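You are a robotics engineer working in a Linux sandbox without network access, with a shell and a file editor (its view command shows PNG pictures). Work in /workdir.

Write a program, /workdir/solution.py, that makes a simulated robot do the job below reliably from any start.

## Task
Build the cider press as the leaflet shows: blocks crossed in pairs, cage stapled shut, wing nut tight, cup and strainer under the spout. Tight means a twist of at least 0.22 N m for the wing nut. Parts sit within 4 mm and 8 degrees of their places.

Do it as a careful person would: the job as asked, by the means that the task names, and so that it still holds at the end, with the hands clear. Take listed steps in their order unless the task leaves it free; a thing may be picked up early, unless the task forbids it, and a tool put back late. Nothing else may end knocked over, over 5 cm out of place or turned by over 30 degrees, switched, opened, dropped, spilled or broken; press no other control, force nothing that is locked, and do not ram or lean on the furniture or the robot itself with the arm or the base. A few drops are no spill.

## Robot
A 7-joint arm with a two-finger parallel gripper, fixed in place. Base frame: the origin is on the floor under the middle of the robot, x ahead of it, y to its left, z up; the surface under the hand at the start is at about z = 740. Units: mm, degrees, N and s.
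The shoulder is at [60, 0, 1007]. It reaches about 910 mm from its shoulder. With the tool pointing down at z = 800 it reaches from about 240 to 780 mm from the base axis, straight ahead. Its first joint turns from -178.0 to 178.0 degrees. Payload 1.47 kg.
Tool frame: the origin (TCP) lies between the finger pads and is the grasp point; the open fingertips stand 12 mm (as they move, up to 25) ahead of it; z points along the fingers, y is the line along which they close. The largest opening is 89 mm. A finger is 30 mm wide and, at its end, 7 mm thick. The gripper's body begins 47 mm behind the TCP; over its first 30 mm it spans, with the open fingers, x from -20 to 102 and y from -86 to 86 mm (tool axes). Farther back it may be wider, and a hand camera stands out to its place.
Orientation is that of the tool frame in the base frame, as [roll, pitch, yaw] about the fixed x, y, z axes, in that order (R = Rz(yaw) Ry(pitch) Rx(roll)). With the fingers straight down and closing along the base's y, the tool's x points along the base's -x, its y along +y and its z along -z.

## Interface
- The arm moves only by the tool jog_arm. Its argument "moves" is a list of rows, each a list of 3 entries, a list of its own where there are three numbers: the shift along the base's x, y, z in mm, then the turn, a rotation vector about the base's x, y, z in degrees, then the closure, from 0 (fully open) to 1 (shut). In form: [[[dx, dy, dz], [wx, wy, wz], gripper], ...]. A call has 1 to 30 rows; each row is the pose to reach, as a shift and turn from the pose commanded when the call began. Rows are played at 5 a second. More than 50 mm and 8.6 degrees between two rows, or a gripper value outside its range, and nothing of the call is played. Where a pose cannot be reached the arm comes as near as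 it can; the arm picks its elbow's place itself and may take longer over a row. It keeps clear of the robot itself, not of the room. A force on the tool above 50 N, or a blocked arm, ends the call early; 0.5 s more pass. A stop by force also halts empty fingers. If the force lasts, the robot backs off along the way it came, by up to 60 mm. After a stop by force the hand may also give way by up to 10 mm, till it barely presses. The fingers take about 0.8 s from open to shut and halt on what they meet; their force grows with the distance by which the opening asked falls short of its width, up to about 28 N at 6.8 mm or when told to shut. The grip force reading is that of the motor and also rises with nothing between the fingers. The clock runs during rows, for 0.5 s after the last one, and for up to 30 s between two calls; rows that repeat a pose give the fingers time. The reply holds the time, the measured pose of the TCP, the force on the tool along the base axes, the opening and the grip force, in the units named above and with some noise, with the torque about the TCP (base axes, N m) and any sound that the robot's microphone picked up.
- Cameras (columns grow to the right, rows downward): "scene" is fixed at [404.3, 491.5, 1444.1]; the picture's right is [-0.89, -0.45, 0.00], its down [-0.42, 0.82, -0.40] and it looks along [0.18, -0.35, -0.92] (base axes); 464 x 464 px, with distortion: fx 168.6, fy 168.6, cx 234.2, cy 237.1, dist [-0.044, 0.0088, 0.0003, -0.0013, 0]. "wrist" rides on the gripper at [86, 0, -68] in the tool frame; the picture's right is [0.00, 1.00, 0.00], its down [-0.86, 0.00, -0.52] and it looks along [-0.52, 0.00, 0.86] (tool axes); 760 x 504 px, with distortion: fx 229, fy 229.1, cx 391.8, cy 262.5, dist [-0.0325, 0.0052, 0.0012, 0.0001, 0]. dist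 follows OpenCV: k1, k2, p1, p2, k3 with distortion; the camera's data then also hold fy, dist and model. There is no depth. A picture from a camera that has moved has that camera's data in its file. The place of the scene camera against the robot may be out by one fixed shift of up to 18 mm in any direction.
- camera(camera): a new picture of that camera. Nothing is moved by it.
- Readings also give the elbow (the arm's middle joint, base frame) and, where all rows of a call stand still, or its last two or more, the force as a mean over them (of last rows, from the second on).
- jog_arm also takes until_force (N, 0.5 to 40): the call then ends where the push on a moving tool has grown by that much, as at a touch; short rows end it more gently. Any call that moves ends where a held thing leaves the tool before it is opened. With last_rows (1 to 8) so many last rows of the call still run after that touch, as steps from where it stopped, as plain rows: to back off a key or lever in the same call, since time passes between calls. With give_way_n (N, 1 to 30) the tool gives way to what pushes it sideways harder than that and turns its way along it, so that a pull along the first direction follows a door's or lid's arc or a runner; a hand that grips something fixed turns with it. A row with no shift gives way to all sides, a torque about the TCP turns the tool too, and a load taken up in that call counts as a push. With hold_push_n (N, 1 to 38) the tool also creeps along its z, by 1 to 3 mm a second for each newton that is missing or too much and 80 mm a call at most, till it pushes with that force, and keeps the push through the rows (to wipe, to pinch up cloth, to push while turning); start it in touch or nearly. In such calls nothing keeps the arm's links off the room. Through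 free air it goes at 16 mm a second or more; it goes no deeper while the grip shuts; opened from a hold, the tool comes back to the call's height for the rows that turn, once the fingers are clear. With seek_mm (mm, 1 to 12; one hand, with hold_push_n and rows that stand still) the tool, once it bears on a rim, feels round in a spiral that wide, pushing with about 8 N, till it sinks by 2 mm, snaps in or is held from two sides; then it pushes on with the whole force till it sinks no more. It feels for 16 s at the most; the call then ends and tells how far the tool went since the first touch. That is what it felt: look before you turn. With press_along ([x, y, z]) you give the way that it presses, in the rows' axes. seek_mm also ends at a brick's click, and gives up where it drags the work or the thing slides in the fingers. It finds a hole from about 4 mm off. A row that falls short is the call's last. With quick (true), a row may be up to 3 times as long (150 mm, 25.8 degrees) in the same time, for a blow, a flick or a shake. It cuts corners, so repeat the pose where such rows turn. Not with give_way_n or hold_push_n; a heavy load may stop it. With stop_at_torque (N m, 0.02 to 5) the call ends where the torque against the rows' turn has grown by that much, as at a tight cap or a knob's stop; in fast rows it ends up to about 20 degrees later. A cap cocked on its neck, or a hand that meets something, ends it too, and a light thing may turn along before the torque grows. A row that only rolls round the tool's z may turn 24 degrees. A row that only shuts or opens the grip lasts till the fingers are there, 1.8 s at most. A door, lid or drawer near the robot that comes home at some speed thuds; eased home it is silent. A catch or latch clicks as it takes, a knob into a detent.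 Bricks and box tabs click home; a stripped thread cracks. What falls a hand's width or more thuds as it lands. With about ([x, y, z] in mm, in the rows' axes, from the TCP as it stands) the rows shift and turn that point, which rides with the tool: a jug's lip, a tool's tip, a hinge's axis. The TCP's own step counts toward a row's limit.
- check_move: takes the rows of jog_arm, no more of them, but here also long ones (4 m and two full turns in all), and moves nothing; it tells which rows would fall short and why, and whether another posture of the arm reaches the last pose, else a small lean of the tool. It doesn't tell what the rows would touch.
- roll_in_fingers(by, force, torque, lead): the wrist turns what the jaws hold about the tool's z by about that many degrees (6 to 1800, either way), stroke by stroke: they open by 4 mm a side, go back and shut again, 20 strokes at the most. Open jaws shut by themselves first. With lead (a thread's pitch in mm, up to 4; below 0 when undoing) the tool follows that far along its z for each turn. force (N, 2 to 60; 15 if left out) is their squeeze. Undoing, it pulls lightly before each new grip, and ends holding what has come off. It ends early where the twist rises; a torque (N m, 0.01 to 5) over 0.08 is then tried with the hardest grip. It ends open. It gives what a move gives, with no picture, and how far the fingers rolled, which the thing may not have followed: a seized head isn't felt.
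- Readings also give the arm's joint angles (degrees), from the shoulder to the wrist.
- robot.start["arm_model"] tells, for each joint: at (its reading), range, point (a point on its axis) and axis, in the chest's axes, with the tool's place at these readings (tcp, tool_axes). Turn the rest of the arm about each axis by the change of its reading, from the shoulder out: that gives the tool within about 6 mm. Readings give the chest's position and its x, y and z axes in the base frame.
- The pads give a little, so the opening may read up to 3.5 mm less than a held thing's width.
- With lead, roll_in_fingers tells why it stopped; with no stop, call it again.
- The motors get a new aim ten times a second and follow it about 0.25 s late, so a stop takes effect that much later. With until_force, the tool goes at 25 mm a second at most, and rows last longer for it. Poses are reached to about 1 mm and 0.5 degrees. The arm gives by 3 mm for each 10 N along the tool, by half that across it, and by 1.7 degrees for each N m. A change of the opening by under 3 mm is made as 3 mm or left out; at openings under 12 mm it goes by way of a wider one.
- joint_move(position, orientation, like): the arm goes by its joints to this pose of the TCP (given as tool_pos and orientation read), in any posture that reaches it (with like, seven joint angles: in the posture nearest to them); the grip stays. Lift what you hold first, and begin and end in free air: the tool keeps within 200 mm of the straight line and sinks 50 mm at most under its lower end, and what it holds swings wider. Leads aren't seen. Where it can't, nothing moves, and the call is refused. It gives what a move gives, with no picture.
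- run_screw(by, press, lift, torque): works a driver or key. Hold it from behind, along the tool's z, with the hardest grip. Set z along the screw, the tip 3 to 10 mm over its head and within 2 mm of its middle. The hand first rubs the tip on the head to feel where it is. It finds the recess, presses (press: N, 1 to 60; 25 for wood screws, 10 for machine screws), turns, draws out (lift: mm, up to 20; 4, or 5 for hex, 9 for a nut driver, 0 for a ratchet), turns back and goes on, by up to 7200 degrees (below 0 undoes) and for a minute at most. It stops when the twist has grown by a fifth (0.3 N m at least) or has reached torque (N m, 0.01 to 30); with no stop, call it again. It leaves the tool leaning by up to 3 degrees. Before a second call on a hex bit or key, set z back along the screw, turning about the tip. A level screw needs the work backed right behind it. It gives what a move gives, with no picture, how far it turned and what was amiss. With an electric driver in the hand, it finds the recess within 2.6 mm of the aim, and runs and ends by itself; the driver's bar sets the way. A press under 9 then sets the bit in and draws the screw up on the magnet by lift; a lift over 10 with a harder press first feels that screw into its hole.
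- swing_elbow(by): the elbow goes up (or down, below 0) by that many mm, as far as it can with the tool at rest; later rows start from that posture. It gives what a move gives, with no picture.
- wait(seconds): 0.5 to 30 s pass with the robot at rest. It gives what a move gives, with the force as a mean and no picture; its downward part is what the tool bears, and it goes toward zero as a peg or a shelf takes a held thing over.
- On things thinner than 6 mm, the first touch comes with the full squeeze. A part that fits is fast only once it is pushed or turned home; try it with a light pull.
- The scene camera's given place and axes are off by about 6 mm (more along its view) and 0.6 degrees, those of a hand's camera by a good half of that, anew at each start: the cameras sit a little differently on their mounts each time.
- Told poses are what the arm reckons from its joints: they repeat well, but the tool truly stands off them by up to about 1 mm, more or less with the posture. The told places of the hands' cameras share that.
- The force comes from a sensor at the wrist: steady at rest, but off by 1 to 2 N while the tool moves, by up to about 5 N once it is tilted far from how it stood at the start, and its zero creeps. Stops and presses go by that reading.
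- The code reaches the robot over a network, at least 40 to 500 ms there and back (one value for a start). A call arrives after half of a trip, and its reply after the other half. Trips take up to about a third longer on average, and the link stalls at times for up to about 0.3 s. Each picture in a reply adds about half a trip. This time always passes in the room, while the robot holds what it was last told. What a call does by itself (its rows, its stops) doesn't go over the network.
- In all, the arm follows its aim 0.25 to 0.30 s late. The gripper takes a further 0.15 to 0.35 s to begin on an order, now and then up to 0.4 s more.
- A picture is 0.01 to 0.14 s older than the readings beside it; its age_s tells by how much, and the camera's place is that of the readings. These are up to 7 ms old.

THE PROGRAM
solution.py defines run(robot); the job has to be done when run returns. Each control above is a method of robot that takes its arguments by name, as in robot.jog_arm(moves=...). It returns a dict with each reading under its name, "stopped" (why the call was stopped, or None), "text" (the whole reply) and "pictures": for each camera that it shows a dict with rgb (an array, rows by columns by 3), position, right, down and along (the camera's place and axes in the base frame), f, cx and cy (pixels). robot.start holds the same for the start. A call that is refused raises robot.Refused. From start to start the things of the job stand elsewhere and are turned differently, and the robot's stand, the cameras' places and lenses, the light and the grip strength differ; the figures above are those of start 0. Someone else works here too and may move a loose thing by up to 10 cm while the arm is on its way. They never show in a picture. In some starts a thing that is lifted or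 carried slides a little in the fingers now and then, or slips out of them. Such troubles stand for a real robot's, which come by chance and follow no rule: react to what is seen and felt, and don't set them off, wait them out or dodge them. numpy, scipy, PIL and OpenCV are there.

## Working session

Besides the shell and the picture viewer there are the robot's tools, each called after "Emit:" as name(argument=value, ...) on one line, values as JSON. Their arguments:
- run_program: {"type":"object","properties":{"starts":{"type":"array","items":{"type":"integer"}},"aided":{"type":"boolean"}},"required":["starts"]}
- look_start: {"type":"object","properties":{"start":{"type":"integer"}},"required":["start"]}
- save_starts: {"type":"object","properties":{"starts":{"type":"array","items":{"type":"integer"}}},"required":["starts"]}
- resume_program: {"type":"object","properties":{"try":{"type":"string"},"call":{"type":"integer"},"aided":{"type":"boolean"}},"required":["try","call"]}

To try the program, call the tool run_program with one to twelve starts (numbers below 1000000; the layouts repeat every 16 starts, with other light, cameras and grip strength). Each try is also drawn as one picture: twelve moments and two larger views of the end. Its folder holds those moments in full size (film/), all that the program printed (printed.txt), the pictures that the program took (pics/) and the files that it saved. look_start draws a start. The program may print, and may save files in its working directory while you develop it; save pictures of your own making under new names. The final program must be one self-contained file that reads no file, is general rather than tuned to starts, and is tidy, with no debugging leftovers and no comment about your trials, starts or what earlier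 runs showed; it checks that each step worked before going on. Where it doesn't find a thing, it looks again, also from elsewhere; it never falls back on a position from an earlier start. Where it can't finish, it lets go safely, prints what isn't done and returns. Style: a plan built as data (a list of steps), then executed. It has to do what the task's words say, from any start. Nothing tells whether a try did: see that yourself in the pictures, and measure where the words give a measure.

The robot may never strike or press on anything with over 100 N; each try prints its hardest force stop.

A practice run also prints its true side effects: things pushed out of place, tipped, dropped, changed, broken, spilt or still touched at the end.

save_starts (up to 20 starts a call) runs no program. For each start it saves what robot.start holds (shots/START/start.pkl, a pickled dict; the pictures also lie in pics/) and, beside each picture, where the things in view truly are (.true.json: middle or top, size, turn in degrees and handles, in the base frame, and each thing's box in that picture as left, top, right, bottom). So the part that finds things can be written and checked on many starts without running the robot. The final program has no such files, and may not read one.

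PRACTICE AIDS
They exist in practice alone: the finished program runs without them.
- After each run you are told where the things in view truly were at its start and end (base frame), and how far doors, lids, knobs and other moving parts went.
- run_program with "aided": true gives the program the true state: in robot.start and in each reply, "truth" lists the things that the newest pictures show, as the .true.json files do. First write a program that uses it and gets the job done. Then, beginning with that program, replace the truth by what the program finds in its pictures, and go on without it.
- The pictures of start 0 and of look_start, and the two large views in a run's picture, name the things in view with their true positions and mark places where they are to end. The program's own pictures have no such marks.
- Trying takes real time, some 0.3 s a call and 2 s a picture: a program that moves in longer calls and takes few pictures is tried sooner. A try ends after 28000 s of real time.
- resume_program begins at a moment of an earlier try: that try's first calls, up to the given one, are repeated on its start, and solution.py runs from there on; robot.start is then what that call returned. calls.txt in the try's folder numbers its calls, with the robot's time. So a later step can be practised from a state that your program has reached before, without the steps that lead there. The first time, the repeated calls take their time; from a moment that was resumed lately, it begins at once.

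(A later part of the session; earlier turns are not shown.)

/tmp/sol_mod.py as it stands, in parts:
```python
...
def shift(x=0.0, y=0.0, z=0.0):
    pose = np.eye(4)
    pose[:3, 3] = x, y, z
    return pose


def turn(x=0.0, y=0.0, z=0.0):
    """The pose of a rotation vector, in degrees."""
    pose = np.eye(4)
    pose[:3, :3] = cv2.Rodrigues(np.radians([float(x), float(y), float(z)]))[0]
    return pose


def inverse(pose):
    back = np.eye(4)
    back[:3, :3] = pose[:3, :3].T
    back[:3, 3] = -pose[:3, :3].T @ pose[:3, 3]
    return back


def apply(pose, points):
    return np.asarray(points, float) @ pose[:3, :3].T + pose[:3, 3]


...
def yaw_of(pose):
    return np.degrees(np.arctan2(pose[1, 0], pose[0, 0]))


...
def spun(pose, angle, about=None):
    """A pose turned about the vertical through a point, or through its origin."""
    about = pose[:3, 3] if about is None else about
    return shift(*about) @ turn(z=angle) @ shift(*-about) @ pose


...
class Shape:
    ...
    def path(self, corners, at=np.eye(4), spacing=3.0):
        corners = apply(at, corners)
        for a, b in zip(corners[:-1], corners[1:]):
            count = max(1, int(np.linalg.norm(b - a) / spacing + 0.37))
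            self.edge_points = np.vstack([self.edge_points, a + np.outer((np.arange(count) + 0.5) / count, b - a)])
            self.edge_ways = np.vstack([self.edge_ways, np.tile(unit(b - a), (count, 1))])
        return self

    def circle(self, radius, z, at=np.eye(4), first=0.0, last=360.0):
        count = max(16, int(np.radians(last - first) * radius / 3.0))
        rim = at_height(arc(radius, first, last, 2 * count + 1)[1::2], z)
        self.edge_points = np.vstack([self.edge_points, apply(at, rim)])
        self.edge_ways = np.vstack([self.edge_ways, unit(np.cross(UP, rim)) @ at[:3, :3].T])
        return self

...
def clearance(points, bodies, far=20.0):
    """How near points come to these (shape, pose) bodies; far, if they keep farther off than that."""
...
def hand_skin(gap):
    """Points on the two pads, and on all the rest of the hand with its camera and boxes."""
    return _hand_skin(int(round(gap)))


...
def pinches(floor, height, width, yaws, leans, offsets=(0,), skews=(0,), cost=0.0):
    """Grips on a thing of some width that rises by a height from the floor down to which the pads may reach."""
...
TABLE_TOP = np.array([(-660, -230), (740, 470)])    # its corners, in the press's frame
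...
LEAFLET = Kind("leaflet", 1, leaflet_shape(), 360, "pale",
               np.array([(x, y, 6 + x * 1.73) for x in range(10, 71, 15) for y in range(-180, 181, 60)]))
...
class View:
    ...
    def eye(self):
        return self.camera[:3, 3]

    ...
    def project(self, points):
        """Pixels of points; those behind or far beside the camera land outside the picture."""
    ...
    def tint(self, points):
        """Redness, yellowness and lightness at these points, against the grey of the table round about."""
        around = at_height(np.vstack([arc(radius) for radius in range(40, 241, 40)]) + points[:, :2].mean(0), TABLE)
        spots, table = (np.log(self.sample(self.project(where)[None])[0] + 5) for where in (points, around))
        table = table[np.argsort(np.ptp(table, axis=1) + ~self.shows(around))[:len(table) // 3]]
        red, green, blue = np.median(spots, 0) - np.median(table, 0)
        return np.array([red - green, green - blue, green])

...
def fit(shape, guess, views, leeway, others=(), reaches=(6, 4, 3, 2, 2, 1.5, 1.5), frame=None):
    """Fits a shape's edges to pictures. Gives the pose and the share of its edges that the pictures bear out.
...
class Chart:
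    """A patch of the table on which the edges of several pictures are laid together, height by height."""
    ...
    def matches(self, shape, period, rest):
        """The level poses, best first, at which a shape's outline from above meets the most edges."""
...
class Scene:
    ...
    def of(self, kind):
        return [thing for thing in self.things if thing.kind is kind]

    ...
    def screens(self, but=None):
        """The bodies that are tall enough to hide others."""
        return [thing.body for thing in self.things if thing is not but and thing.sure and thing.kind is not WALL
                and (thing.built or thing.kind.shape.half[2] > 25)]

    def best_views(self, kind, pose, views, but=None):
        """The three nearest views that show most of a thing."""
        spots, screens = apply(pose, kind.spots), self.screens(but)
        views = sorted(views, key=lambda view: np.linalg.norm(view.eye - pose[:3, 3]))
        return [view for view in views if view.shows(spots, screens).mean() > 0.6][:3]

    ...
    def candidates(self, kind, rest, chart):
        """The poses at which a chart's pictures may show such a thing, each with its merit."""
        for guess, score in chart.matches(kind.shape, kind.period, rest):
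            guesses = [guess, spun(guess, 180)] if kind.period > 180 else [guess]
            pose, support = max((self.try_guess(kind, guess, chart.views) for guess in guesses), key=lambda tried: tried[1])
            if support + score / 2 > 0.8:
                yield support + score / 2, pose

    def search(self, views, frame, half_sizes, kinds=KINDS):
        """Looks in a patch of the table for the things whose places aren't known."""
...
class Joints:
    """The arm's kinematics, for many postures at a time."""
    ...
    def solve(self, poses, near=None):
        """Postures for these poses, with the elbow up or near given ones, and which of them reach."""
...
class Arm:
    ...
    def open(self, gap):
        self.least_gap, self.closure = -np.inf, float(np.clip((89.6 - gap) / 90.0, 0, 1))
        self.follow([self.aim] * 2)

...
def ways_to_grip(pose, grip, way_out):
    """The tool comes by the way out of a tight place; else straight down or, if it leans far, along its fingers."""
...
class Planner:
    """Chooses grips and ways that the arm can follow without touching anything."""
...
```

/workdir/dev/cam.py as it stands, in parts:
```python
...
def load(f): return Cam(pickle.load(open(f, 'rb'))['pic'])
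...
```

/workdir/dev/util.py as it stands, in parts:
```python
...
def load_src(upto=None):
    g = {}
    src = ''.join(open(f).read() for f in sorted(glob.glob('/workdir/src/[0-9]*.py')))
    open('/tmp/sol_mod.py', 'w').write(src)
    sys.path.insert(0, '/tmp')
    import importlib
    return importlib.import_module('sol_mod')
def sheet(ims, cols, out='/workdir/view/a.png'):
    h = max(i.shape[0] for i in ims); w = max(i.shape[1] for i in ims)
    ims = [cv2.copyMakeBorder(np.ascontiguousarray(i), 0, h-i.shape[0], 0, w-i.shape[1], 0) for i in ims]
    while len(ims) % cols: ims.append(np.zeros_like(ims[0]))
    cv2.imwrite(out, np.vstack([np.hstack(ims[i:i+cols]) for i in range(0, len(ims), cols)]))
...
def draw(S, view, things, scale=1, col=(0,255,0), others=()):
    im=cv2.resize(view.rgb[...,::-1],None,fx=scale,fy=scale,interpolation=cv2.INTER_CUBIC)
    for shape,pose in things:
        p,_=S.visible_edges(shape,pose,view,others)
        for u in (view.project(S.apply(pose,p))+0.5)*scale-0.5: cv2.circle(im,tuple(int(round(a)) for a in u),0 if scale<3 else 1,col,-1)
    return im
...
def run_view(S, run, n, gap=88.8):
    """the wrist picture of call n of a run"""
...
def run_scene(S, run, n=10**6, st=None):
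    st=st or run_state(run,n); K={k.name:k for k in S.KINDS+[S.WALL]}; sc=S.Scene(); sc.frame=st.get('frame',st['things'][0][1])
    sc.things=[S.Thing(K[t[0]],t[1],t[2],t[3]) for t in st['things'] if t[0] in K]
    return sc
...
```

View /workdir/view/a.png

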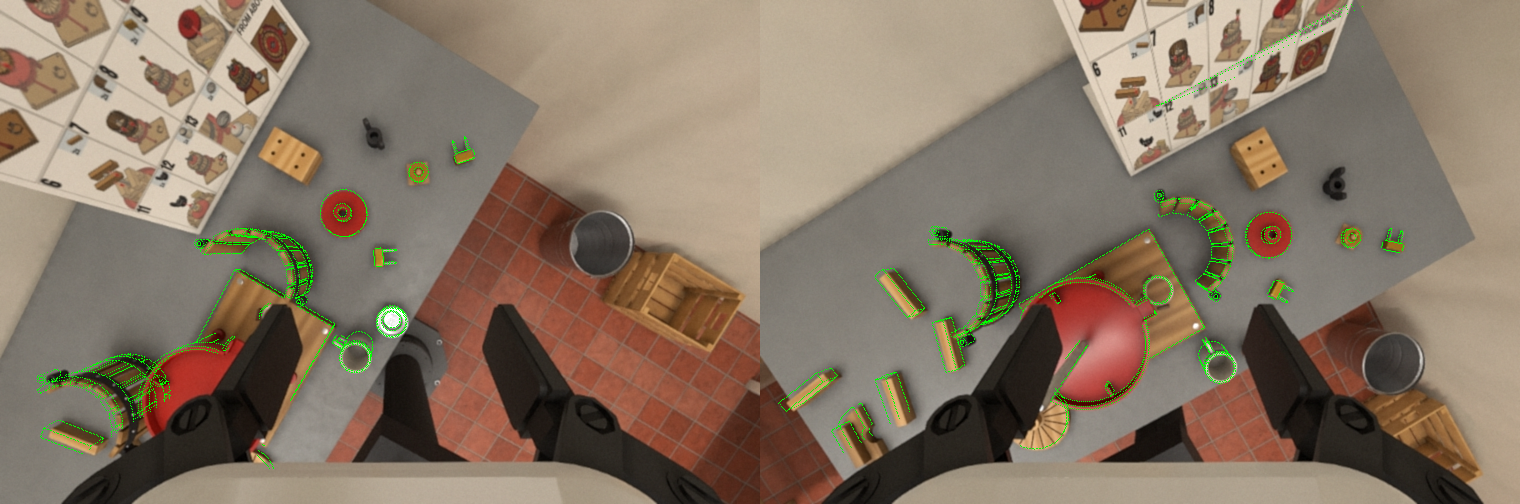

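```bash
cd /workdir; cat > dev/t_leaf.py <<'E'
import sys; sys.path.insert(0,'/workdir/dev')
from util import *
S=load_src(); np.set_printoptions(precision=2,suppress=True,linewidth=160)
for run in sorted(os.path.basename(d) for d in glob.glob('/workdir/runs/016_*')):
    views=[run_view(S,run,n) for n in range(14,29,2)]
    sc=run_scene(S,run,70); was=sc.of(S.LEAFLET); sc.things=[t for t in sc.things if t.built and t.kind is not S.LEAFLET]
    ch=S.Chart(sc.frame@S.shift(*S.TABLE_TOP.mean(0)),np.ptp(S.TABLE_TOP,axis=0)/2+40,views,sc.screens())
    f=lambda p:'(%.0f %.0f %.0f)'%(*S.apply(S.inverse(sc.frame),p[:3,3])[:2],S.yaw_of(S.inverse(sc.frame)@p))
    c=sorted(S.islice(sc.candidates(S.LEAFLET,np.eye(4),ch),9),key=lambda c:-c[0])
    print(run,[f(t.pose) for t in was],'|',*['%.2f %s'%(m,f(p)) for m,p in c[:4]])
E
python3 dev/t_leaf.py
```

```text
016_start10 ['(421 223 96)'] | 1.30 (421 223 96) 0.98 (-203 466 -90) 0.85 (-117 -229 90) 0.81 (-325 -228 90)Traceback (most recent call last):
  File "/workdir/dev/t_leaf.py", line 5, in <module>
    views=[run_view(S,run,n) for n in range(14,29,2)]
           ~~~~~~~~^^^^^^^^^
  File "/workdir/dev/util.py", line 50, in run_view
    f=pics[calls.index(n-sum(r<n for r in refused))]
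           ~~~~~~~~~~~^^^^^^^^^^^^^^^^^^^^^^^^^^^^^
ValueError: 11 is not in list
```

```bash
cd /workdir; cat >> dev/util.py <<'E'
def first_survey(S, run):
    lines=open(f'/workdir/runs/{run}/log.txt').read().split('\n'); num=lambda l:int(l[1:l.index(']')])
    n0=[num(l) for l in lines if ' survey' in l][0]; refused=[num(l) for l in lines if 'REFUSED' in l]
    calls=[int(l.split()[0]) for l in open(f'/workdir/runs/{run}/calls.txt') if 'camera' in l]
    ns=[n for n in range(n0+1,n0+60) if n not in refused and n-sum(r<n for r in refused) in calls][:8]
    return [run_view(S,run,n) for n in ns]
E
sed -i 's/views=\[run_view(S,run,n) for n in range(14,29,2)\]/views=first_survey(S,run)/' dev/t_leaf.py; python3 dev/t_leaf.py
```

```text
016_start10 ['(421 223 96)'] | 1.30 (421 223 96) 0.98 (-203 466 -90) 0.85 (-117 -229 90) 0.81 (-325 -228 90)
016_start12 ['(395 231 91)'] | 1.25 (395 231 91)
016_start13 ['(369 237 82)'] | 1.02 (369 237 82)
016_start14 ['(356 258 89)'] | 1.26 (356 258 89)
016_start17 ['(396 206 91)'] | 1.34 (396 206 91) 0.91 (-441 468 -90) 0.84 (-281 -227 90) 0.82 (-370 -227 90)
016_start18 ['(394 243 95)'] | 1.32 (394 243 95)
016_start19 ['(437 212 91)'] | 1.22 (437 212 91)
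016_start21 ['(443 193 93)'] | 1.24 (443 193 93)
016_start22 ['(510 298 -91)'] | 0.81 (510 298 -91)
016_start23 ['(325 226 90)'] | 1.28 (325 226 90) 0.83 (-187 -229 90) 0.81 (-162 -230 90)
016_start24 ['(441 231 98)'] | 1.28 (441 231 98)
016_start25 ['(329 258 89)'] | 1.26 (329 258 89)
```

```bash
cd /workdir; cat > dev/t_leaf2.py <<'E'
import sys; sys.path.insert(0,'/workdir/dev')
from util import *
S=load_src(); np.set_printoptions(precision=2,suppress=True,linewidth=160)
for run in ('016_start22','016_start13'):
    views=first_survey(S,run); k=S.LEAFLET
    sc=run_scene(S,run,70); sc.things=[t for t in sc.things if t.built and t.kind is not S.LEAFLET]
    ch=S.Chart(sc.frame@S.shift(*S.TABLE_TOP.mean(0)),np.ptp(S.TABLE_TOP,axis=0)/2+40,views,sc.screens())
    f=lambda p:'(%.0f %.0f %.0f)'%(*S.apply(S.inverse(sc.frame),p[:3,3])[:2],S.yaw_of(S.inverse(sc.frame)@p))
    for i,(g,score) in enumerate(ch.matches(k.shape,360,np.eye(4))):
        q=S.apply(S.inverse(sc.frame),g[:3,3])
        if 150<q[1]<300 and q[0]>200:
            g=g if S.yaw_of(S.inverse(sc.frame)@g)>0 else S.spun(g,180)
            vs=sc.best_views(k,g,views)
            p,sup=S.fit(k.shape,g,vs,np.array([5,5,.5,.1,.1,5]),sc.screens(),reaches=(4,3,2,2,1.5))
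            print(i,f(g),'%.2f %.2f'%(score,sup),f(p),np.array([v.tint(S.apply(g,k.spots)) for v in vs]).ravel())
E
python3 dev/t_leaf2.py | head -30
```

```text
11 (412 204 89) 0.77 0.40 (414 208 89) [0.03 0.06 0.39 0.1  0.08 0.21 0.03 0.03 0.49]
32 (510 298 89) 0.48 0.00 (510 298 89) []
48 (578 296 89) 0.42 0.00 (578 296 89) []
51 (618 296 89) 0.40 0.00 (618 296 89) []
56 (502 268 110) 0.36 0.00 (502 268 110) []
58 (480 260 110) 0.36 0.25 (480 260 110) [0.02 0.04 0.44 0.03 0.04 0.44]
64 (434 244 106) 0.34 0.26 (433 244 106) [0.02 0.03 0.45 0.03 0.04 0.43 0.03 0.03 0.46]
69 (598 252 109) 0.33 0.00 (598 252 109) []
17 (370 238 82) 0.77 0.63 (369 237 82) [0.04 0.04 0.44 0.05 0.04 0.41 0.03 0.04 0.42]
69 (736 254 180) 0.38 0.33 (736 257 180) [ 0.01  0.   -0.04  0.1   0.09  0.07]
```

```bash
cd /workdir; cat > dev/t_leaf3.py <<'E'
import sys; sys.path.insert(0,'/workdir/dev')
from util import *
S=load_src(); ims=[]
for run,p in (('016_start22',(414,208,89)),('016_start13',(369,237,82))):
    views=first_survey(S,run); sc=run_scene(S,run,70)
    pose=sc.frame@S.shift(*p[:2])@S.turn(z=p[2])
    ims+=[draw(S,views[i],[(S.LEAFLET.shape,pose)],col=(255,0,0),scale=1) for i in (0,1)]
    for im,i in zip(ims[-2:],(0,1)):
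        for u in views[i].project(S.apply(pose,S.LEAFLET.shape.edge_points)): cv2.circle(im,tuple(int(a) for a in u),1,(255,0,0),-1)
sheet(ims,2)
E
python3 dev/t_leaf3.py
```

```text
(no output)
```

View /workdir/view/a.png

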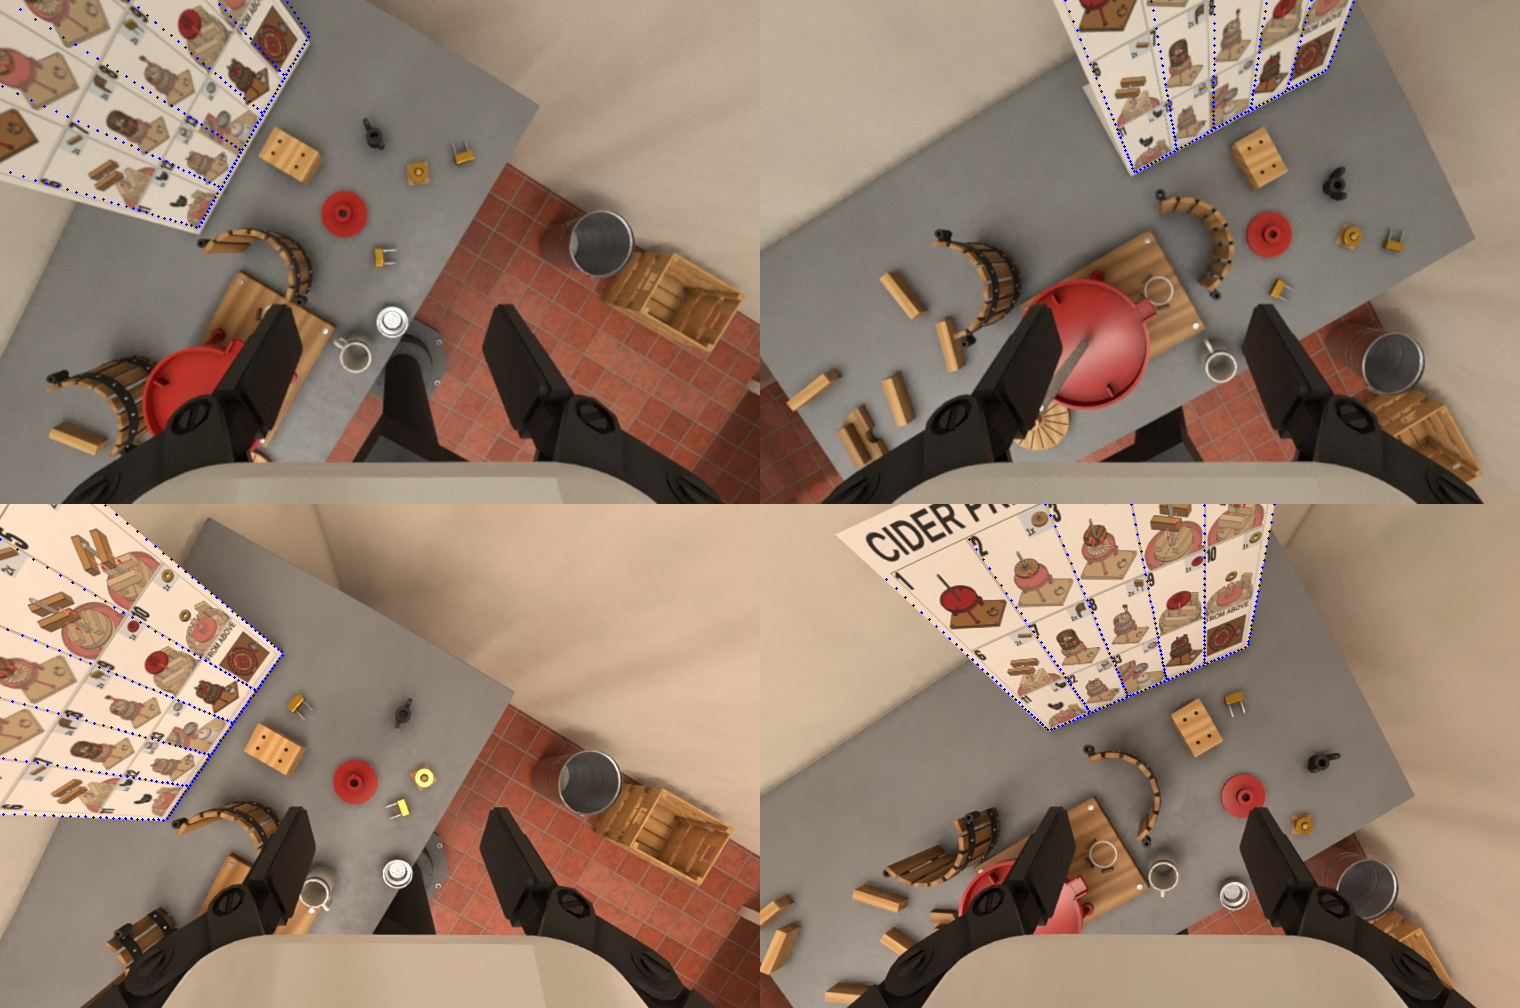

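```bash
cd /workdir; awk '/STEP staple 1/{p=1} p' runs/016_start25/log.txt | grep -v "jog_arm {'until_force': 10}" | cut -c1-175 | sed 's/; the commanded pose is now the measured one//; s/jog_arm//; s/  */ /g' | head -120
```

```text
[316] STEP staple 1 t=573 real=1271
[320] take staple [ 446. -295. 740.2] 75 lean -55 -> 35 skew 0 w 35 cost 6.7 
[325] locate staple [-0.1 0.3 -0. ] [-0. -0.1 1.2] sup 0.74
[326] {'until_force': 8} [ 454.7 -297.4 768.1] F [ 0.8 -0.3 -0.5] gap 56.4 
[329] gap 36.0 of 35
[331] held staple [0. 0. 0.] [-0.1 0.4 0.3] 
[334] held staple [0.2 0. 0.1] [-0.1 -0.4 0.1] 
[336] {'until_force': 8} [ 632.2 -419.2 804.2] F [-0.5 0.6 -0.1] gap 36.0 
[336] lowered, short by [-0.2 -0.3 0.4] [0.2 0.1 0. ] offset [0. 0.8 0.3]
[339] locate staple [-1.4 0.6 0. ] [-0. -0. 0.3] sup 0.91
[340] placed off [-1.2 0.9 0.2] [-0. -0. 0.3]
[340] take staple [ 659. -418. 781.5] 90 lean 12 -> 12 skew 0 w 35 cost 0.8 
[345] locate staple [0.3 0.2 0.4] [-0. 0. -0.] sup 0.91
[346] {'until_force': 8} [ 645.2 -418.1 801.9] F [-0.2 0.3 0.5] gap 57.2 
[349] gap 36.0 of 35
[351] held staple [2.3 0.1 1.9] [-0.4 -0.2 0.4] 
[354] held staple [-1.5 0.1 6.7] [-0. 10.9 -0.3] SLID
[356] {'until_force': 8} [618.7 -10.4 987. ] F [ 0.3 0. -0.1] gap 36.0 stopped in row 6: the force on the tool changed by as much as was asked; the commanded pose
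[358] held staple [-0.3 -0.1 -0.4] [-0.2 -0.4 0.2] 
[360] {'until_force': 8} [618.4 -11. 986.9] F [ 0.2 -0.1 -0.6] gap 36.0 stopped in row 6: the force on the tool changed by as much as was asked; the commanded pose
[362] held staple [-0.2 -0.1 -0.2] [-0. -0.1 0.1] 
[364] {'until_force': 8} [616.3 -10.2 983.9] F [ 0.2 0.1 -0.7] gap 36.0 stopped in row 7: the force on the tool changed by as much as was asked; the commanded pose
[366] held staple [-0.8 -0.1 -0.7] [ 0.1 -0.8 0.2] 
[368] {'until_force': 8} [621.6 -10.7 985.6] F [ 0.5 0. -0.2] gap 36.0 stopped in row 6: the force on the tool changed by as much as was asked; the commanded pose
[370] held staple [-0.9 -0. -0.9] [-0.2 0.5 0.2] 
[372] {'until_force': 8} [619.5 -11.9 984.8] F [ 0.6 0.1 -0.5] gap 36.0 stopped in row 6: the force on the tool changed by as much as was asked; the commanded pose
[374] held staple [-1.1 -0.1 -1. ] [-0.2 -0.2 0.2] 
[376] {'until_force': 8} [620.6 -8.8 984.6] F [ 0.4 0.2 -0.5] gap 36.0 stopped in row 6: the force on the tool changed by as much as was asked; the commanded pose
[378] held staple [-1.3 -0.2 -1. ] [ 0.1 -0. 0.2] 
[380] {'until_force': 8} [615.9 -10.4 990.9] F [ 0.6 0.4 -0.6] gap 36.0 stopped in row 5: the force on the tool changed by as much as was asked; the commanded pose
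[382] held staple [-0.6 -0. -0.4] [ 0.4 -0.5 -0.4] 
[384] {'until_force': 8} [623.3 -10.4 982.7] F [ 0.7 0.2 -0.4] gap 36.0 stopped in row 7: the force on the tool changed by as much as was asked; the commanded pose
[385] SETBACK in lower : the staple doesn't go into its place
[388] held staple [-0.1 -0. -4.2] [ -0.1 -24.1 0.2] SLID
[391] held staple [0.2 0.1 0.3] [-0.1 -0.5 0.2] 
[393] {'until_force': 8} [571.6 294. 797.4] F [0. 0.7 3.3] gap 36.0 
[395] held staple [0.2 0.1 0.3] [-0.1 -0.6 0.2] 
[397] {'until_force': 8} [571.2 294.4 797.2] F [-0.6 0.7 3.2] gap 36.0 
[397] lowered, short by [-0.3 -0.5 -2. ] [ 0.1 0.2 -0.3] offset [-0.2 1. -0.4]
[400] locate staple [-18. 3.6 0. ] [ 0. 0. -15.2] sup 0.52
[401] placed off [-17.6 4. 0. ] [ 0. 0. -14.8]
[405] take staple [ 385.1 -438.3 739.9] 58 lean 0 -> 0 skew 0 w 35 cost 0.0 RELAY
[410] locate staple [0.3 0.3 0.1] [-0. -0. 0.9] sup 0.71
[411] {'until_force': 8} [ 385.2 -439. 766.1] F [0.5 0.4 0.5] gap 57.2 
[414] gap 36.0 of 35
[416] held staple [0.2 0. 0.3] [-0. 0.9 0.1] 
[419] held staple [-0.1 0.4 -0.2] [-0.1 -0.3 -0.3] 
[421] {'until_force': 8} [451.1 444.7 766.4] F [-0.3 0.2 1.6] gap 36.0 
[421] lowered, short by [-0.3 -0.1 -0.4] [-0. -0.1 -0.1] offset [-0.3 1.2 0.3]
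[424] locate staple [0.5 0.3 0.1] [-0. -0. 2.] sup 0.79
[425] placed off [0.8 0.4 0.1] [-0. -0. 2.]
[427] take staple [552.3 299.2 769.4] -103 lean -10 -> 12 skew 0 w 35 cost 0.2 
[432] locate staple [ 3.5 -3.8 0. ] [ 0. 0. 16.6] sup 0.60
[432] SETBACK in take : the staple isn't where it was seen
[435] take staple [559.7 295.8 769.5] -87 lean -10 -> 12 skew 0 w 35 cost 0.2 
[440] locate staple [-1.8 -1.4 0.2] [ 0.1 -0.1 1. ] sup 0.47
[441] {'until_force': 8} [563.4 293.4 794.7] F [0.1 0.4 0.8] gap 57.2 
[444] SETBACK in grasp : the grip on the staple failed
[449] update ('staple', array([558. , 294.4]), array([548.2, 294.4]), np.True_, True)
[449] take staple [450.8 445.8 740.1] 60 lean -55 -> 35 skew 0 w 35 cost 4.2 
[454] locate staple [ 0.4 -0.5 0.1] [-0. -0. 0.6] sup 0.82
[455] {'until_force': 8} [459.1 440.1 768.7] F [ 0.8 -0.4 -0.2] gap 57.2 
[458] gap 36.0 of 35
[460] held staple [-0.2 0.1 0.1] [-0.1 -0.3 0.1] 
[463] held staple [-0.2 0.1 0.1] [-0.2 -0.6 0.1] 
[465] {'until_force': 8} [ 631.9 -420.5 815.3] F [-0.3 0.3 1.5] gap 36.0 stopped in row 6: the force on the tool changed by as much as was asked; the commanded p
[467] held staple [-0.2 0.1 0. ] [-0.3 -0.5 0.3] 
[469] {'until_force': 8} [ 631.6 -418.4 804.8] F [0. 0.7 0.3] gap 36.0 
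[469] lowered, short by [ 0. -0.5 -0.6] [ 0. -0.4 -0.2] offset [0.3 0.8 0.4]
[472] locate staple [-0. -0.2 0.1] [ 0. -0. -0.2] sup 0.90
[473] placed off [-1.9 0.6 -0.1] [ 0. -0. 0.1]
[473] take staple [ 660.2 -417.6 781.5] 90 lean 12 -> 12 skew 0 w 35 cost 0.8 
[478] locate staple [-0.6 0.1 0.5] [-0. 0. 1.] sup 0.85
[479] {'until_force': 8} [ 644.5 -418.7 802.3] F [0.4 0.4 0.7] gap 56.8 
[481] [ 645. -418.6 839.3] F [0. 0.7 0.3] gap 0.0 stopped in row 4: the held thing left the tool
[481] SETBACK in grasp : it slipped out of the fingers
[490] survey
[506] SETBACK in find_again : the staple isn't to be found
[514] survey
[530] SETBACK in find_again : the staple isn't to be found
[534] take staple [549.1 295.6 740. ] -89 lean 0 -> 0 skew 0 w 35 cost 0.0 RELAY
[539] locate staple [-0.4 -0.7 -0.1] [-0. -0. -0.5] sup 0.71
[540] {'until_force': 8} [549.3 293.9 766.5] F [0.6 0.4 0.6] gap 56.4 
[543] gap 36.0 of 35
[545] held staple [-0.1 0.1 -0.1] [-0.3 0.1 1. ] 
[548] held staple [-0.2 0.3 -0.1] [0.5 0.3 0.1] 
[550] {'until_force': 8} [559.3 288.4 766.5] F [0.8 0.6 0.9] gap 36.0 
[550] lowered, short by [ 0.8 -0.1 -0.4] [-0.1 -0.2 -0.3] offset [-0.2 0.7 0.2]
[553] locate staple [-0.3 0.2 -0. ] [ 0. -0. -0.3] sup 0.92
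[554] placed off [-1.2 0.3 -0. ] [ 0. -0. -0.]
[556] take staple [558.7 288.8 740. ] -60 lean -55 -> 35 skew 0 w 35 cost 3.7 
[561] locate staple [0.8 0.5 0.2] [-0. 0. 0.] sup 0.87
[562] {'until_force': 8} [551.7 284.1 769. ] F [0.1 0.7 0.5] gap 57.2 
[565] gap 36.0 of 35
[567] held staple [0.3 0.1 0.4] [-0.1 0.1 0.1] 
[569] SETBACK in put : the arm was held up on its way down
[572] held staple [1.9 0.3 2.1] [0.1 0.5 0. ] 
[575] held staple [1.8 0.2 2.5] [0.1 4.1 0. ] SLID
[577] {'until_force': 8} [551.3 281.8 771.2] F [0.2 0.5 2.6] gap 36.0 
[577] lowered, short by [-0.5 0.9 -1.9] [-0.1 -0.1 0.1] offset [ 0.1 0.9 -0.2]
[580] locate staple [-0.1 0.6 0. ] [-0. 0. -0.9] sup 0.90
[581] placed off [ 0.4 -0.3 0. ] [-0. 0. -1.]
[583] take staple [560.3 288.2 740. ] -61 lean -55 -> 35 skew 0 w 35 cost 3.7 
[588] locate staple [ 0.5 -0.1 -0.1] [0. 0. 0.3] sup 0.70
[589] {'until_force': 8} [552.5 283.1 768.1] F [-0.1 0.7 0.4] gap 57.2 
[592] gap 36.0 of 35
[594] held staple [-0.5 0. -0.3] [-0.1 -0.1 0.1] 
[597] held staple [-0.4 0.1 -0.4] [-0.1 0. -0. ] 
[599] {'until_force': 8} [ 635.2 -420. 831.1] F [ 0. 0.9 -0.1] gap 36.0 stopped in row 3: the force on the tool changed by as much as was asked; the commanded p
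[600] held staple [-1.2 0. -1.7] [-0.7 5.1 0.6] SLID
[600] SETBACK in lower : the staple has slid too far in the fingers
[603] held staple [-0.2 0.2 -0. ] [-0. -0.5 0.1] 
[606] held staple [-0. -0.1 0. ] [-0. -0.4 0. ] 
[608] {'until_force': 8} [556.1 284.5 771.2] F [-1.1 0.8 3.6] gap 36.0 
[608] lowered, short by [-0.7 0.5 -2.1] [-0.1 0.3 0.3] offset [ 0.4 0.9 -0.3]
[611] locate staple [-0.5 0.2 0. ] [-0. 0. -0.3] sup 0.84
[612] placed off [ 0.3 -0.3 0. ] [-0. 0. -0.6]
[614] take staple [560.2 288.2 740. ] -61 lean -55 -> 35 skew 0 w 35 cost 3.7 
[619] locate staple [0.3 0.2 0.3] [-0. 0. -0.2] sup 0.88
[620] {'until_force': 8} [552.5 283. 768.7] F [-0.2 0.7 0.5] gap 57.2 
```

```bash
cd /workdir; grep camera runs/016_start25/calls.txt | awk '$1>480 && $1<492 || $1>565 && $1<601 {printf "%s ",$1}'; python3 - <<'E'
import sys; sys.path.insert(0,'/workdir/dev')
from util import *
S=load_src(); run='016_start25'; sc=run_scene(S,run,320); r=sc.of(S.REST)[0]; ims=[]
for n in (484,486,488,597,600,354,388,351):
    try: v=run_view(S,run,n)
    except Exception as e: print(n,e); continue
    c=S.apply(r.pose,(0,0,32)) if n>400 else S.apply(v.tool,(0,0,30)); u=v.project(c[None])[0].astype(int); R=40 if 400<n<500 else 80
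    im=cv2.copyMakeBorder(v.rgb[...,::-1],R,R,R,R,0)[u[1]:u[1]+2*R,u[0]:u[0]+2*R]
    im=cv2.resize(im,(400,400),interpolation=cv2.INTER_CUBIC); cv2.putText(im,str(n),(4,16),0,0.6,(0,0,255),2); ims.append(im)
sheet(ims,4)
E
```

```text
483 485 487 489 491 566 571 574 579 582 587 593 596 599 
```

View /workdir/view/a.png

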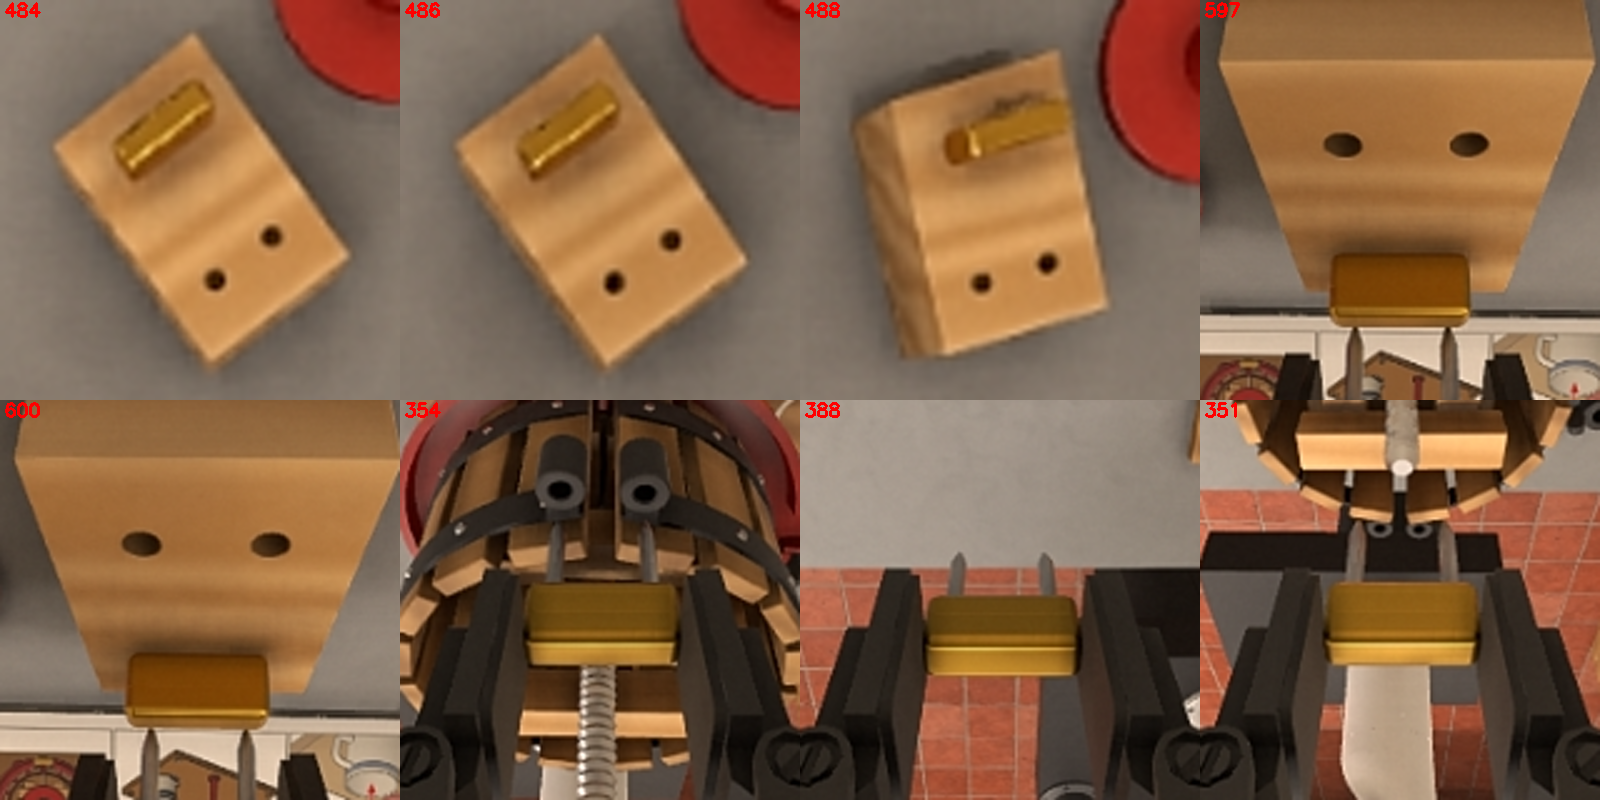

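```bash
cd /workdir; python3 - <<'E'
import glob,re
for f in sorted(glob.glob('runs/016_*/log.txt')):
    out=[];cur=None
    for l in open(f):
        if ' take ' in l and 'lean' in l:
            m=re.search(r'take (.*?) \[.*lean (\S+) -> (\S+) skew (\S+)',l); cur=[m[1],m[2]+'>'+m[3]+('R' if 'RELAY' in l else ''),''];out.append(cur)
        elif cur:
            if 'SLID' in l: cur[2]+='S'
            if "'until_force': 8" in l and 'stopped' in l: cur[2]+='x'
            if 'SETBACK' in l: cur[2]+='!'
            if 'placed off' in l: cur[2]+='.'
    print(f[9:16],' '.join(c[1]+':'+c[2] for c in out if c[0]=='staple'),' | ',' '.join(c[0][:5]+':'+c[2] for c in out if c[0]!='staple' and c[2]!='.'))
E
```

```text
start10 -55>35:. 1>0:. 10>10R:. -55>35:. 0>0:.  |  block:! block:x. block:S. press:! press:S. wing :!!!!!!!!!!!!!!
start12 -50>40:. -34>-36:S! 0>0:! 0>0:.!!!!!!!!!!!!!!  |  half-:S. block:S!. block:! block:! block:! block:!
start13 -55>35:. 0>0:. 0>0R:. -55>35:. 0>0:.  |  
start14   |  half-:! cage :!!! cage :.!!!!!!!!!!!!!!
start17 0>0R:. -55>35:xxx. 0>0:. 0>0R:. -55>35:. 11>12:.  |  half-:! half-:! half-:S.
start18 -50>40:. 12>12:. 10>10R:. -55>35:. -12>-12:.  |  half-:! block:x. block:!
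start19 0>0R:. -55>35:. 0>0:. -50>40:. 3>0:.  |  half-:!
start21 -45>45:. -36>-36:xxxxx!S. 35>0:!! -36>-36R:! -50>-50R:. -50>40:. -36>-36:. 0>0R:. -50>40:xxx. -36>-36:.  |  drain:! block:x. cage :Sxxxxxxxx!xxxxx!xxxxxxxx!xxxx! press:!
start22   |  cage :.!!!!!!!!!!!!!!
start23 -55>35:. 0>0:. 0>0R:. -55>35:. -12>-12:SxxS.  |  half-:S.
start24 0>0R:. -55>35:. 12>12:. 0>0R:. -55>35:. 12>12:.  |  
start25 -55>35:. 12>12:Sxxxxxxxx!S. 0>0R:. -10>12:! -10>12:! -55>35:x. 12>12:!!! 0>0R:. -55>35:!S. -55>35:xS!. -55>35:xxxxxxxx!.!  |  block:! block:S. block:!
```

```bash
cd /workdir; f(){ grep -v "jog_arm {'until_force': 10}" | cut -c1-150 | sed 's/; the commanded pose.*//; s/: the force on the tool.*//; s/jog_arm//; s/  */ /g; s/{.until_force.: 8}//'; }; awk '/STEP staple 1/{p=1} p' runs/016_start21/log.txt | f | sed -n 12,40p; echo; awk '/STEP staple 1/{p=1} p' runs/016_start12/log.txt | f | head -48
```

```text
[446] take staple [ 564.4 -621.5 780.5] 90 lean -36 -> -36 skew 0 w 35 cost 4.3 
[451] locate staple [-0.4 1.3 0.1] [-0. -0. -0.9] sup 0.97
[452]  [ 551.3 -619.9 803.5] F [-0.4 -0.3 -0.1] gap 57.2 
[455] gap 36.0 of 35
[457] held staple [-0.3 0. -0.3] [ 0.2 -0.1 -0.1] 
[460] held staple [-0.2 0. -0.2] [-0. -0.2 0. ] 
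[462]  [ 545.9 -209.2 964.9] F [-1.4 1.1 5.2] gap 36.0 
[464] held staple [-0.2 0. -0.2] [ 0. -0.2 -0. ] 
[466]  [ 546.2 -209.8 965. ] F [-1. 0.7 5.2] gap 36.0 
[468] held staple [-0.3 0. -0.3] [ 0. -0. -0.] 
[470]  [ 545.9 -209.3 964.8] F [-1.4 0.8 5.5] gap 36.0 
[472] held staple [-0.2 -0. -0.2] [-0.2 -0.1 0.2] 
[474]  [ 549.7 -209.9 989.5] F [-0.2 0. 0.1] gap 36.0 stopped in row 5
[476] held staple [-0.3 0. -0.3] [ 0.1 -0.1 -0.1] 
[478]  [ 547.8 -210.9 989.4] F [-1. 0.1 -0.5] gap 36.0 stopped in row 5
[480] held staple [-0.3 0. -0.3] [ 0. -0.2 -0. ] 
[482]  [ 547.9 -207.2 989.4] F [ 0.1 -0.2 0. ] gap 36.0 stopped in row 5
[484] held staple [-0.3 0. -0.3] [ 0.1 0. -0.1] 
[486]  [ 544.1 -209.9 992.6] F [-0.9 0.1 0.4] gap 36.0 stopped in row 4
[488] held staple [ 0.2 -0. 0.1] [ 0. 0.5 -0. ] 
[490]  [ 552.1 -209.3 992.7] F [-0.8 -0.2 0.4] gap 36.0 stopped in row 4
[491] SETBACK in lower : the staple doesn't go into its place
[494] held staple [-0. 0. -0.] [ 0. -0.1 -0. ] 
[497] held staple [ 0.1 -0. 2.1] [ 0.1 -3.4 -0.1] SLID
[499]  [506.1 78.7 795.2] F [0.1 0. 5.3] gap 36.0 
[501] held staple [ 0. -0. 0.] [ 0.1 -0. -0.1] 
[503]  [505.4 77.9 794. ] F [-0.2 -0.7 4.1] gap 36.0 
[503] lowered, short by [-1.2 0.3 -2.1] [-0. -0.1 0.2] offset [0.8 0. 0.5]
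[506] locate staple [18. -0.3 -0. ] [0. 0. 6.6] sup 0.52

[366] STEP staple 1 t=683 real=1475
[370] take staple [685.1 -36.8 740. ] -97 lean -50 -> 40 skew 0 w 35 cost 3.9 
[375] locate staple [0. 0.9 0.1] [0. 0. 0.1] sup 0.88
[376]  [677.8 -35.5 769.4] F [ 0.1 0.3 -0.5] gap 56.8 
[379] gap 36.1 of 35
[380] REFUSED joint_move it found no way there; nothing moved
[383] held staple [ 0.2 -0.2 0. ] [ 0.1 0.5 -0.2] 
[386] held staple [ 0.4 -0.3 0.5] [ 0.2 -0. -0.2] 
[388]  [847.7 112.6 802.4] F [ 0.4 -0.3 -1.5] gap 36.1 
[388] lowered, short by [0.3 0.6 0.1] [-0.2 0.3 0.1] offset [-1. 0.2 0.2]
[391] locate staple [-0.2 0.9 -0.4] [-0. 0. -0.] sup 0.70
[391] locate staple [ 1.2 2.4 -1.5] [-2. 1.7 0.1] sup 1.00
[392] placed off [ 1. 1.5 -1.6] [-1.9 1.4 0. ]
[392] take staple [868.8 135.7 778.6] 135 lean -34 -> -36 skew 0 w 35 cost 3.6 
[397] locate staple [-2.8 -1.6 0.2] [ 0. -0. -0.6] sup 1.00
[398]  [859.7 126.4 801.2] F [ 0.4 -0.3 -0.7] gap 57.2 
[401] gap 36.1 of 35
[403] held staple [-1. -0. -0.9] [-0.1 -1. 0.1] 
[406] held staple [-3.4 -0.1 5.2] [ 0.2 12. 0.5] SLID
[408]  [538. 384.1 966.5] F [ 0.6 -0.1 -1.1] gap 36.1 
[408] lowered, short by [ 0.1 -0.1 0.2] [-0. 0.3 0.1] offset [-1.3 0.5 0.1]
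[411] locate staple [19.8 -5. -0. ] [ -0. 0. -15.5] sup 0.66
[411] locate staple [-2.8 -1.7 1.5] [-2.3 1.4 -0.1] sup 0.69
[411] SETBACK in put : the staple is off its place
[412] take staple [560. 382.7 937.6] 119 lean 0 -> 0 skew 0 w 35 cost 0.4 
[417] locate staple [-21.5 3.8 -0.2] [ 0. 0. 15.1] sup 0.83
[417] SETBACK in take : the staple isn't where it was seen
[420] update ('staple', array([538.5, 386.5]), array([538.5, 386.5]), np.True_, np.False_)
[422] update ('staple', array([538.5, 386.5]), array([539.3, 386. ]), np.False_, np.True_)
[422] take staple [539.3 386. 937.4] 134 lean 0 -> 0 skew 0 w 35 cost 0.9 
[427] locate staple [-0.6 0. -0. ] [ 0. -0. 0.1] sup 0.74
[428]  [540.3 385.4 955.6] F [ 0.2 -0.9 0.3] gap 57.2 
[431] gap 36.1 of 35
[433] held staple [-0.2 0. -0.2] [-0.2 0.6 -0. ] 
[436] held staple [-0.3 -0.1 -0.4] [ 0.3 -0. 0.4] 
[438]  [541.9 386.3 955.7] F [ 0.3 -0.6 -0.3] gap 36.1 
[438] lowered, short by [-0.2 0.1 0. ] [-0. 0.1 0.1] offset [-1.7 0.4 0.1]
[441] locate staple [ 0.4 -0.3 0. ] [ 0. -0. -1.] sup 0.63
[441] locate staple [ 0.4 -0.1 0.3] [ 1.7 -2. -0.9] sup 0.60
[442] placed off [ 0.4 -0.5 0.2] [ 0. -0. -0.8]
[442] STEP staple 2 t=818 real=1716
[446] SETBACK in install : there is no safe grip on the staple
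[450] SETBACK in install : there is no safe grip on the staple
[454] SETBACK in install : there is no safe grip on the staple
[458] SETBACK in install : there is no safe grip on the staple
[462] SETBACK in install : there is no safe grip on the staple
[466] SETBACK in install : there is no safe grip on the staple
[470] SETBACK in install : there is no safe grip on the staple
```

```bash
cd /workdir; cat dev/t_plan.py dev/par.sh; cat > dev/t_12b.py <<'E'
import sys; sys.path.insert(0,'/workdir/dev')
from util import *
S=load_src(); np.set_printoptions(precision=1,suppress=True,linewidth=160)
run='016_start12'; st=pickle.load(open(f'/workdir/runs/{run}/state_end.pkl','rb')); sc=run_scene(S,run,st=st)
start=pickle.load(open('/workdir/shots/12/start.pkl','rb')); J=S.Joints(start); P=S.Planner(J,sc,start['pictures']['scene']['position'])
t=[t for t in sc.of(S.STAPLE) if not t.built][0]
print(t.pose[:3,3],S.yaw_of(t.pose),np.linalg.norm(t.pose[:2,3]-J.shoulder[:2]), S.apply(S.inverse(sc.frame),t.pose[:3,3]), S.yaw_of(S.inverse(sc.frame)@t.pose))
bodies=sc.bodies(t)
for yaw in (90,-90,0,180):
  for skew in (0,20,-20,35,-35):
    row=[]
    for lean in range(-55,56,10):
        g=S.pinches(S.shift(0,12.7*(yaw in (0,180)),2),9.5,35 if abs(yaw)==90 else 42.6,(yaw,),(lean,),skews=(skew,))[0]
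        c=S.ways_to_grip(t.pose,g,())[0][-1]; q,ok=J.solve([c])
        pads,rest=(S.apply(c,p) for p in S.hand_skin(g.opening))
        row.append('%3.0f/%3.0f'%(S.clearance(pads,bodies),min(S.clearance(rest,bodies),rest[:,2].min()-740)) if ok[0] else '   -   ')
    print('%4d %3d'%(yaw,skew),*row)
E
python3 dev/t_12b.py
```

```text
import sys; sys.path.insert(0,'/workdir/dev')
from util import *
from scipy.spatial import ConvexHull
S=load_src(); np.set_printoptions(precision=0,suppress=True,linewidth=160)
K={k.name:k for k in S.KINDS}
def lean(p): return np.degrees(np.arcsin(p[2,0]))*-1
for s in map(int,sys.argv[1:]):
    arm,views,press=survey_views(S,s)
    sc=S.Scene(); sc.things=[S.Thing(K[n],p,built=n in('press','leaflet')) for n,p in pickle.load(open(f'/tmp/scene_{s}.pkl','rb'))]
    for t in sc.things: t.pose[2,3]=740+t.kind.rests[0][2,3]
    press[2,3]=740
    sc.frame=press; sc.things.append(S.Thing(S.WALL,press,built=True))
    pl=S.Planner(arm.joints,sc,arm.robot.start['pictures']['scene']['position']); out=[]; T=time.time()
    def go(th,places,name):
        for _ in range(3):
            tr=pl.transfer(th,places)
            if not tr:
                out.append(name+':NONE')
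                if os.environ.get('DBG'):
                    take,least=pl.takes(th,th.pose,th.kind.grips); put,pleast=pl.puts(th,places[0],th.kind.grips)
                    print(s,name,th.pose[:3,3],S.yaw_of(th.pose),'spots',pl.free_spots(th))
                    print(' '.join('[%d/%d %.0f %.0f|%.0f %.0f]'%(S.yaw_of(g.pose),lean(g.pose),least[g],take(g).cost,pleast[g],put(g).cost) for g in th.kind.grips[:16]))
                return False
            out.append('%s%s:%.0f(%.0f%s)'%(name,'' if tr.place in places else '*',tr.cost,lean(tr.take.way[-1]),',%d'%tr.grip.skew if tr.grip.skew else ''))
            th.pose=tr.place.pose(tr.put.angle); th.way_out=tuple(o+tr.place.drop*S.UP for o in tr.place.offsets()) if tr.place.supports else ()
            if tr.place in places: return True
    for st in S.PLAN:
        if st.action!="install": continue
        loose=sorted([t for t in sc.of(st.kind) if not t.built],key=lambda t:abs(np.hypot(t.middle[0]-60,t.middle[1])-480))
        if not loose: out.append(st.name+' missing'); continue
        th=loose[0]; nm=st.name.replace('half-moon board ','moon').replace('cage half ','cage').replace(' ','')[:7]
        if st.kind is S.STAPLE:
            r=sc.of(S.REST)[0]
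            go(th,[S.Place([r],lambda x=x:r.pose@S.shift(x,0,S.REST_TOP)@S.turn(z=90),180,((0,0,23),),14,S.LYING,58) for x in(24,-24)],'rest')
        pc=S.Place([],lambda:press@st.pose,st.period,st.approach,lying=S.LYING if st.kind is S.STAPLE else np.eye(4),most_lean=15 if st.kind is S.NUT else 90)
        if not go(th,[pc],nm): th.pose=pc.pose(0)
        th.built=True
    print(s,'%.0fs'%(time.time()-T),' '.join(out),flush=True)
#!/bin/bash
export OMP_NUM_THREADS=1 OPENBLAS_NUM_THREADS=1
(python3 $1 0 1 2 3 4 5 > /tmp/o1.txt 2>&1 & sleep 1; python3 $1 7 9 10 12 13 14 > /tmp/o2.txt 2>&1; wait); cat /tmp/o1.txt /tmp/o2.txt
[627.9 370.  739.8] -120.43667896279133 677.612424132592 [ 73.1 146.8  -0.2] -75.38679533680921
  90   0   1/ -5   2/ -4   3/ -5   3/ -6   2/ -2   2/  1   1/  2   1/  3    -       -       -       -   
  90  20  -3/ -7  -2/ -8  -2/ -6  -2/ -4  -4/ -5  -6/  2  -4/  6    -       -       -       -       -   
  90 -20  -4/ -1  -4/ -2  -4/ -5  -4/ -4  -3/ -3  -3/ -2  -6/  5  -6/  5  -6/  4  -5/  3    -       -   
  90  35  -3/ -8  -2/ -9  -1/ -7  -2/ -6  -2/ -4  -2/ -2   0/ 11    -       -       -       -       -   
  90 -35    -       -     -4/  1  -3/ -1  -2/ -5  -2/ -5  -2/ -5  -2/ -2  -3/  4  -4/  6  -5/ -4  -7/-25
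 -90   0    -       -       -       -      1/  3   1/  2   2/  1   2/ -0   3/ -6   3/ -5   2/ -7   1/-25
 -90  20    -       -       -       -       -     -4/ -4  -6/ -5  -4/ -5  -2/ -5  -2/ -6  -2/ -9  -3/-25
 -90 -20    -       -     -5/  3  -6/  4  -6/  5  -6/  5  -3/ -2  -3/ -3  -4/ -4  -4/ -5  -4/ -4  -4/-25
 -90  35    -       -       -       -       -      0/ -5  -2/ -5  -2/ -4  -2/ -5  -1/ -9  -2/ -8  -3/-25
 -90 -35  -7/  1  -5/  4  -4/  7  -3/  4  -2/ -2  -2/ -4  -2/ -3  -2/ -5  -3/ -1  -4/  1    -       -   
   0   0    -       -       -       -       -     17/  1  18/  0  16/  0  16/ -1  14/ -2  11/ -8   8/-25
   0  20    -       -       -       -       -      2/  9   3/  7   4/  1   5/ -5   5/ -5   3/ -8   2/-25
   0 -20    -       -       -       -       -       -       -       -     19/ -3  16/ -4    -       -   
   0  35    -       -       -       -      3/  9   0/  3  -2/ -1  -2/ -1  -3/ -1  -3/ -0  -3/ -8  -3/-25
   0 -35    -       -       -       -       -       -       -       -     10/ -4  10/ -8    -       -   
 180   0   7/ -5  11/ -5  14/ -2  15/ -1  16/  3  17/ 15  17/ 17    -       -       -       -       -   
 180  20   2/ -5   3/ -5   5/ -5   5/ -5   4/  1   3/  7   2/  9    -       -       -       -       -   
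 180 -20   9/ -7  13/ -8  16/ -8  19/ -3  20/ -0  20/  7  20/ 20    -       -       -       -       -   
 180  35  -3/  1  -3/  4  -3/ -0  -3/ -1  -2/ -1  -2/ -1   0/  3   3/  9    -       -       -       -   
 180 -35   4/ -9   8/ -9  10/ -8  10/ -4   9/ -2  10/  7  10/ 12    -       -       -       -       -   
```

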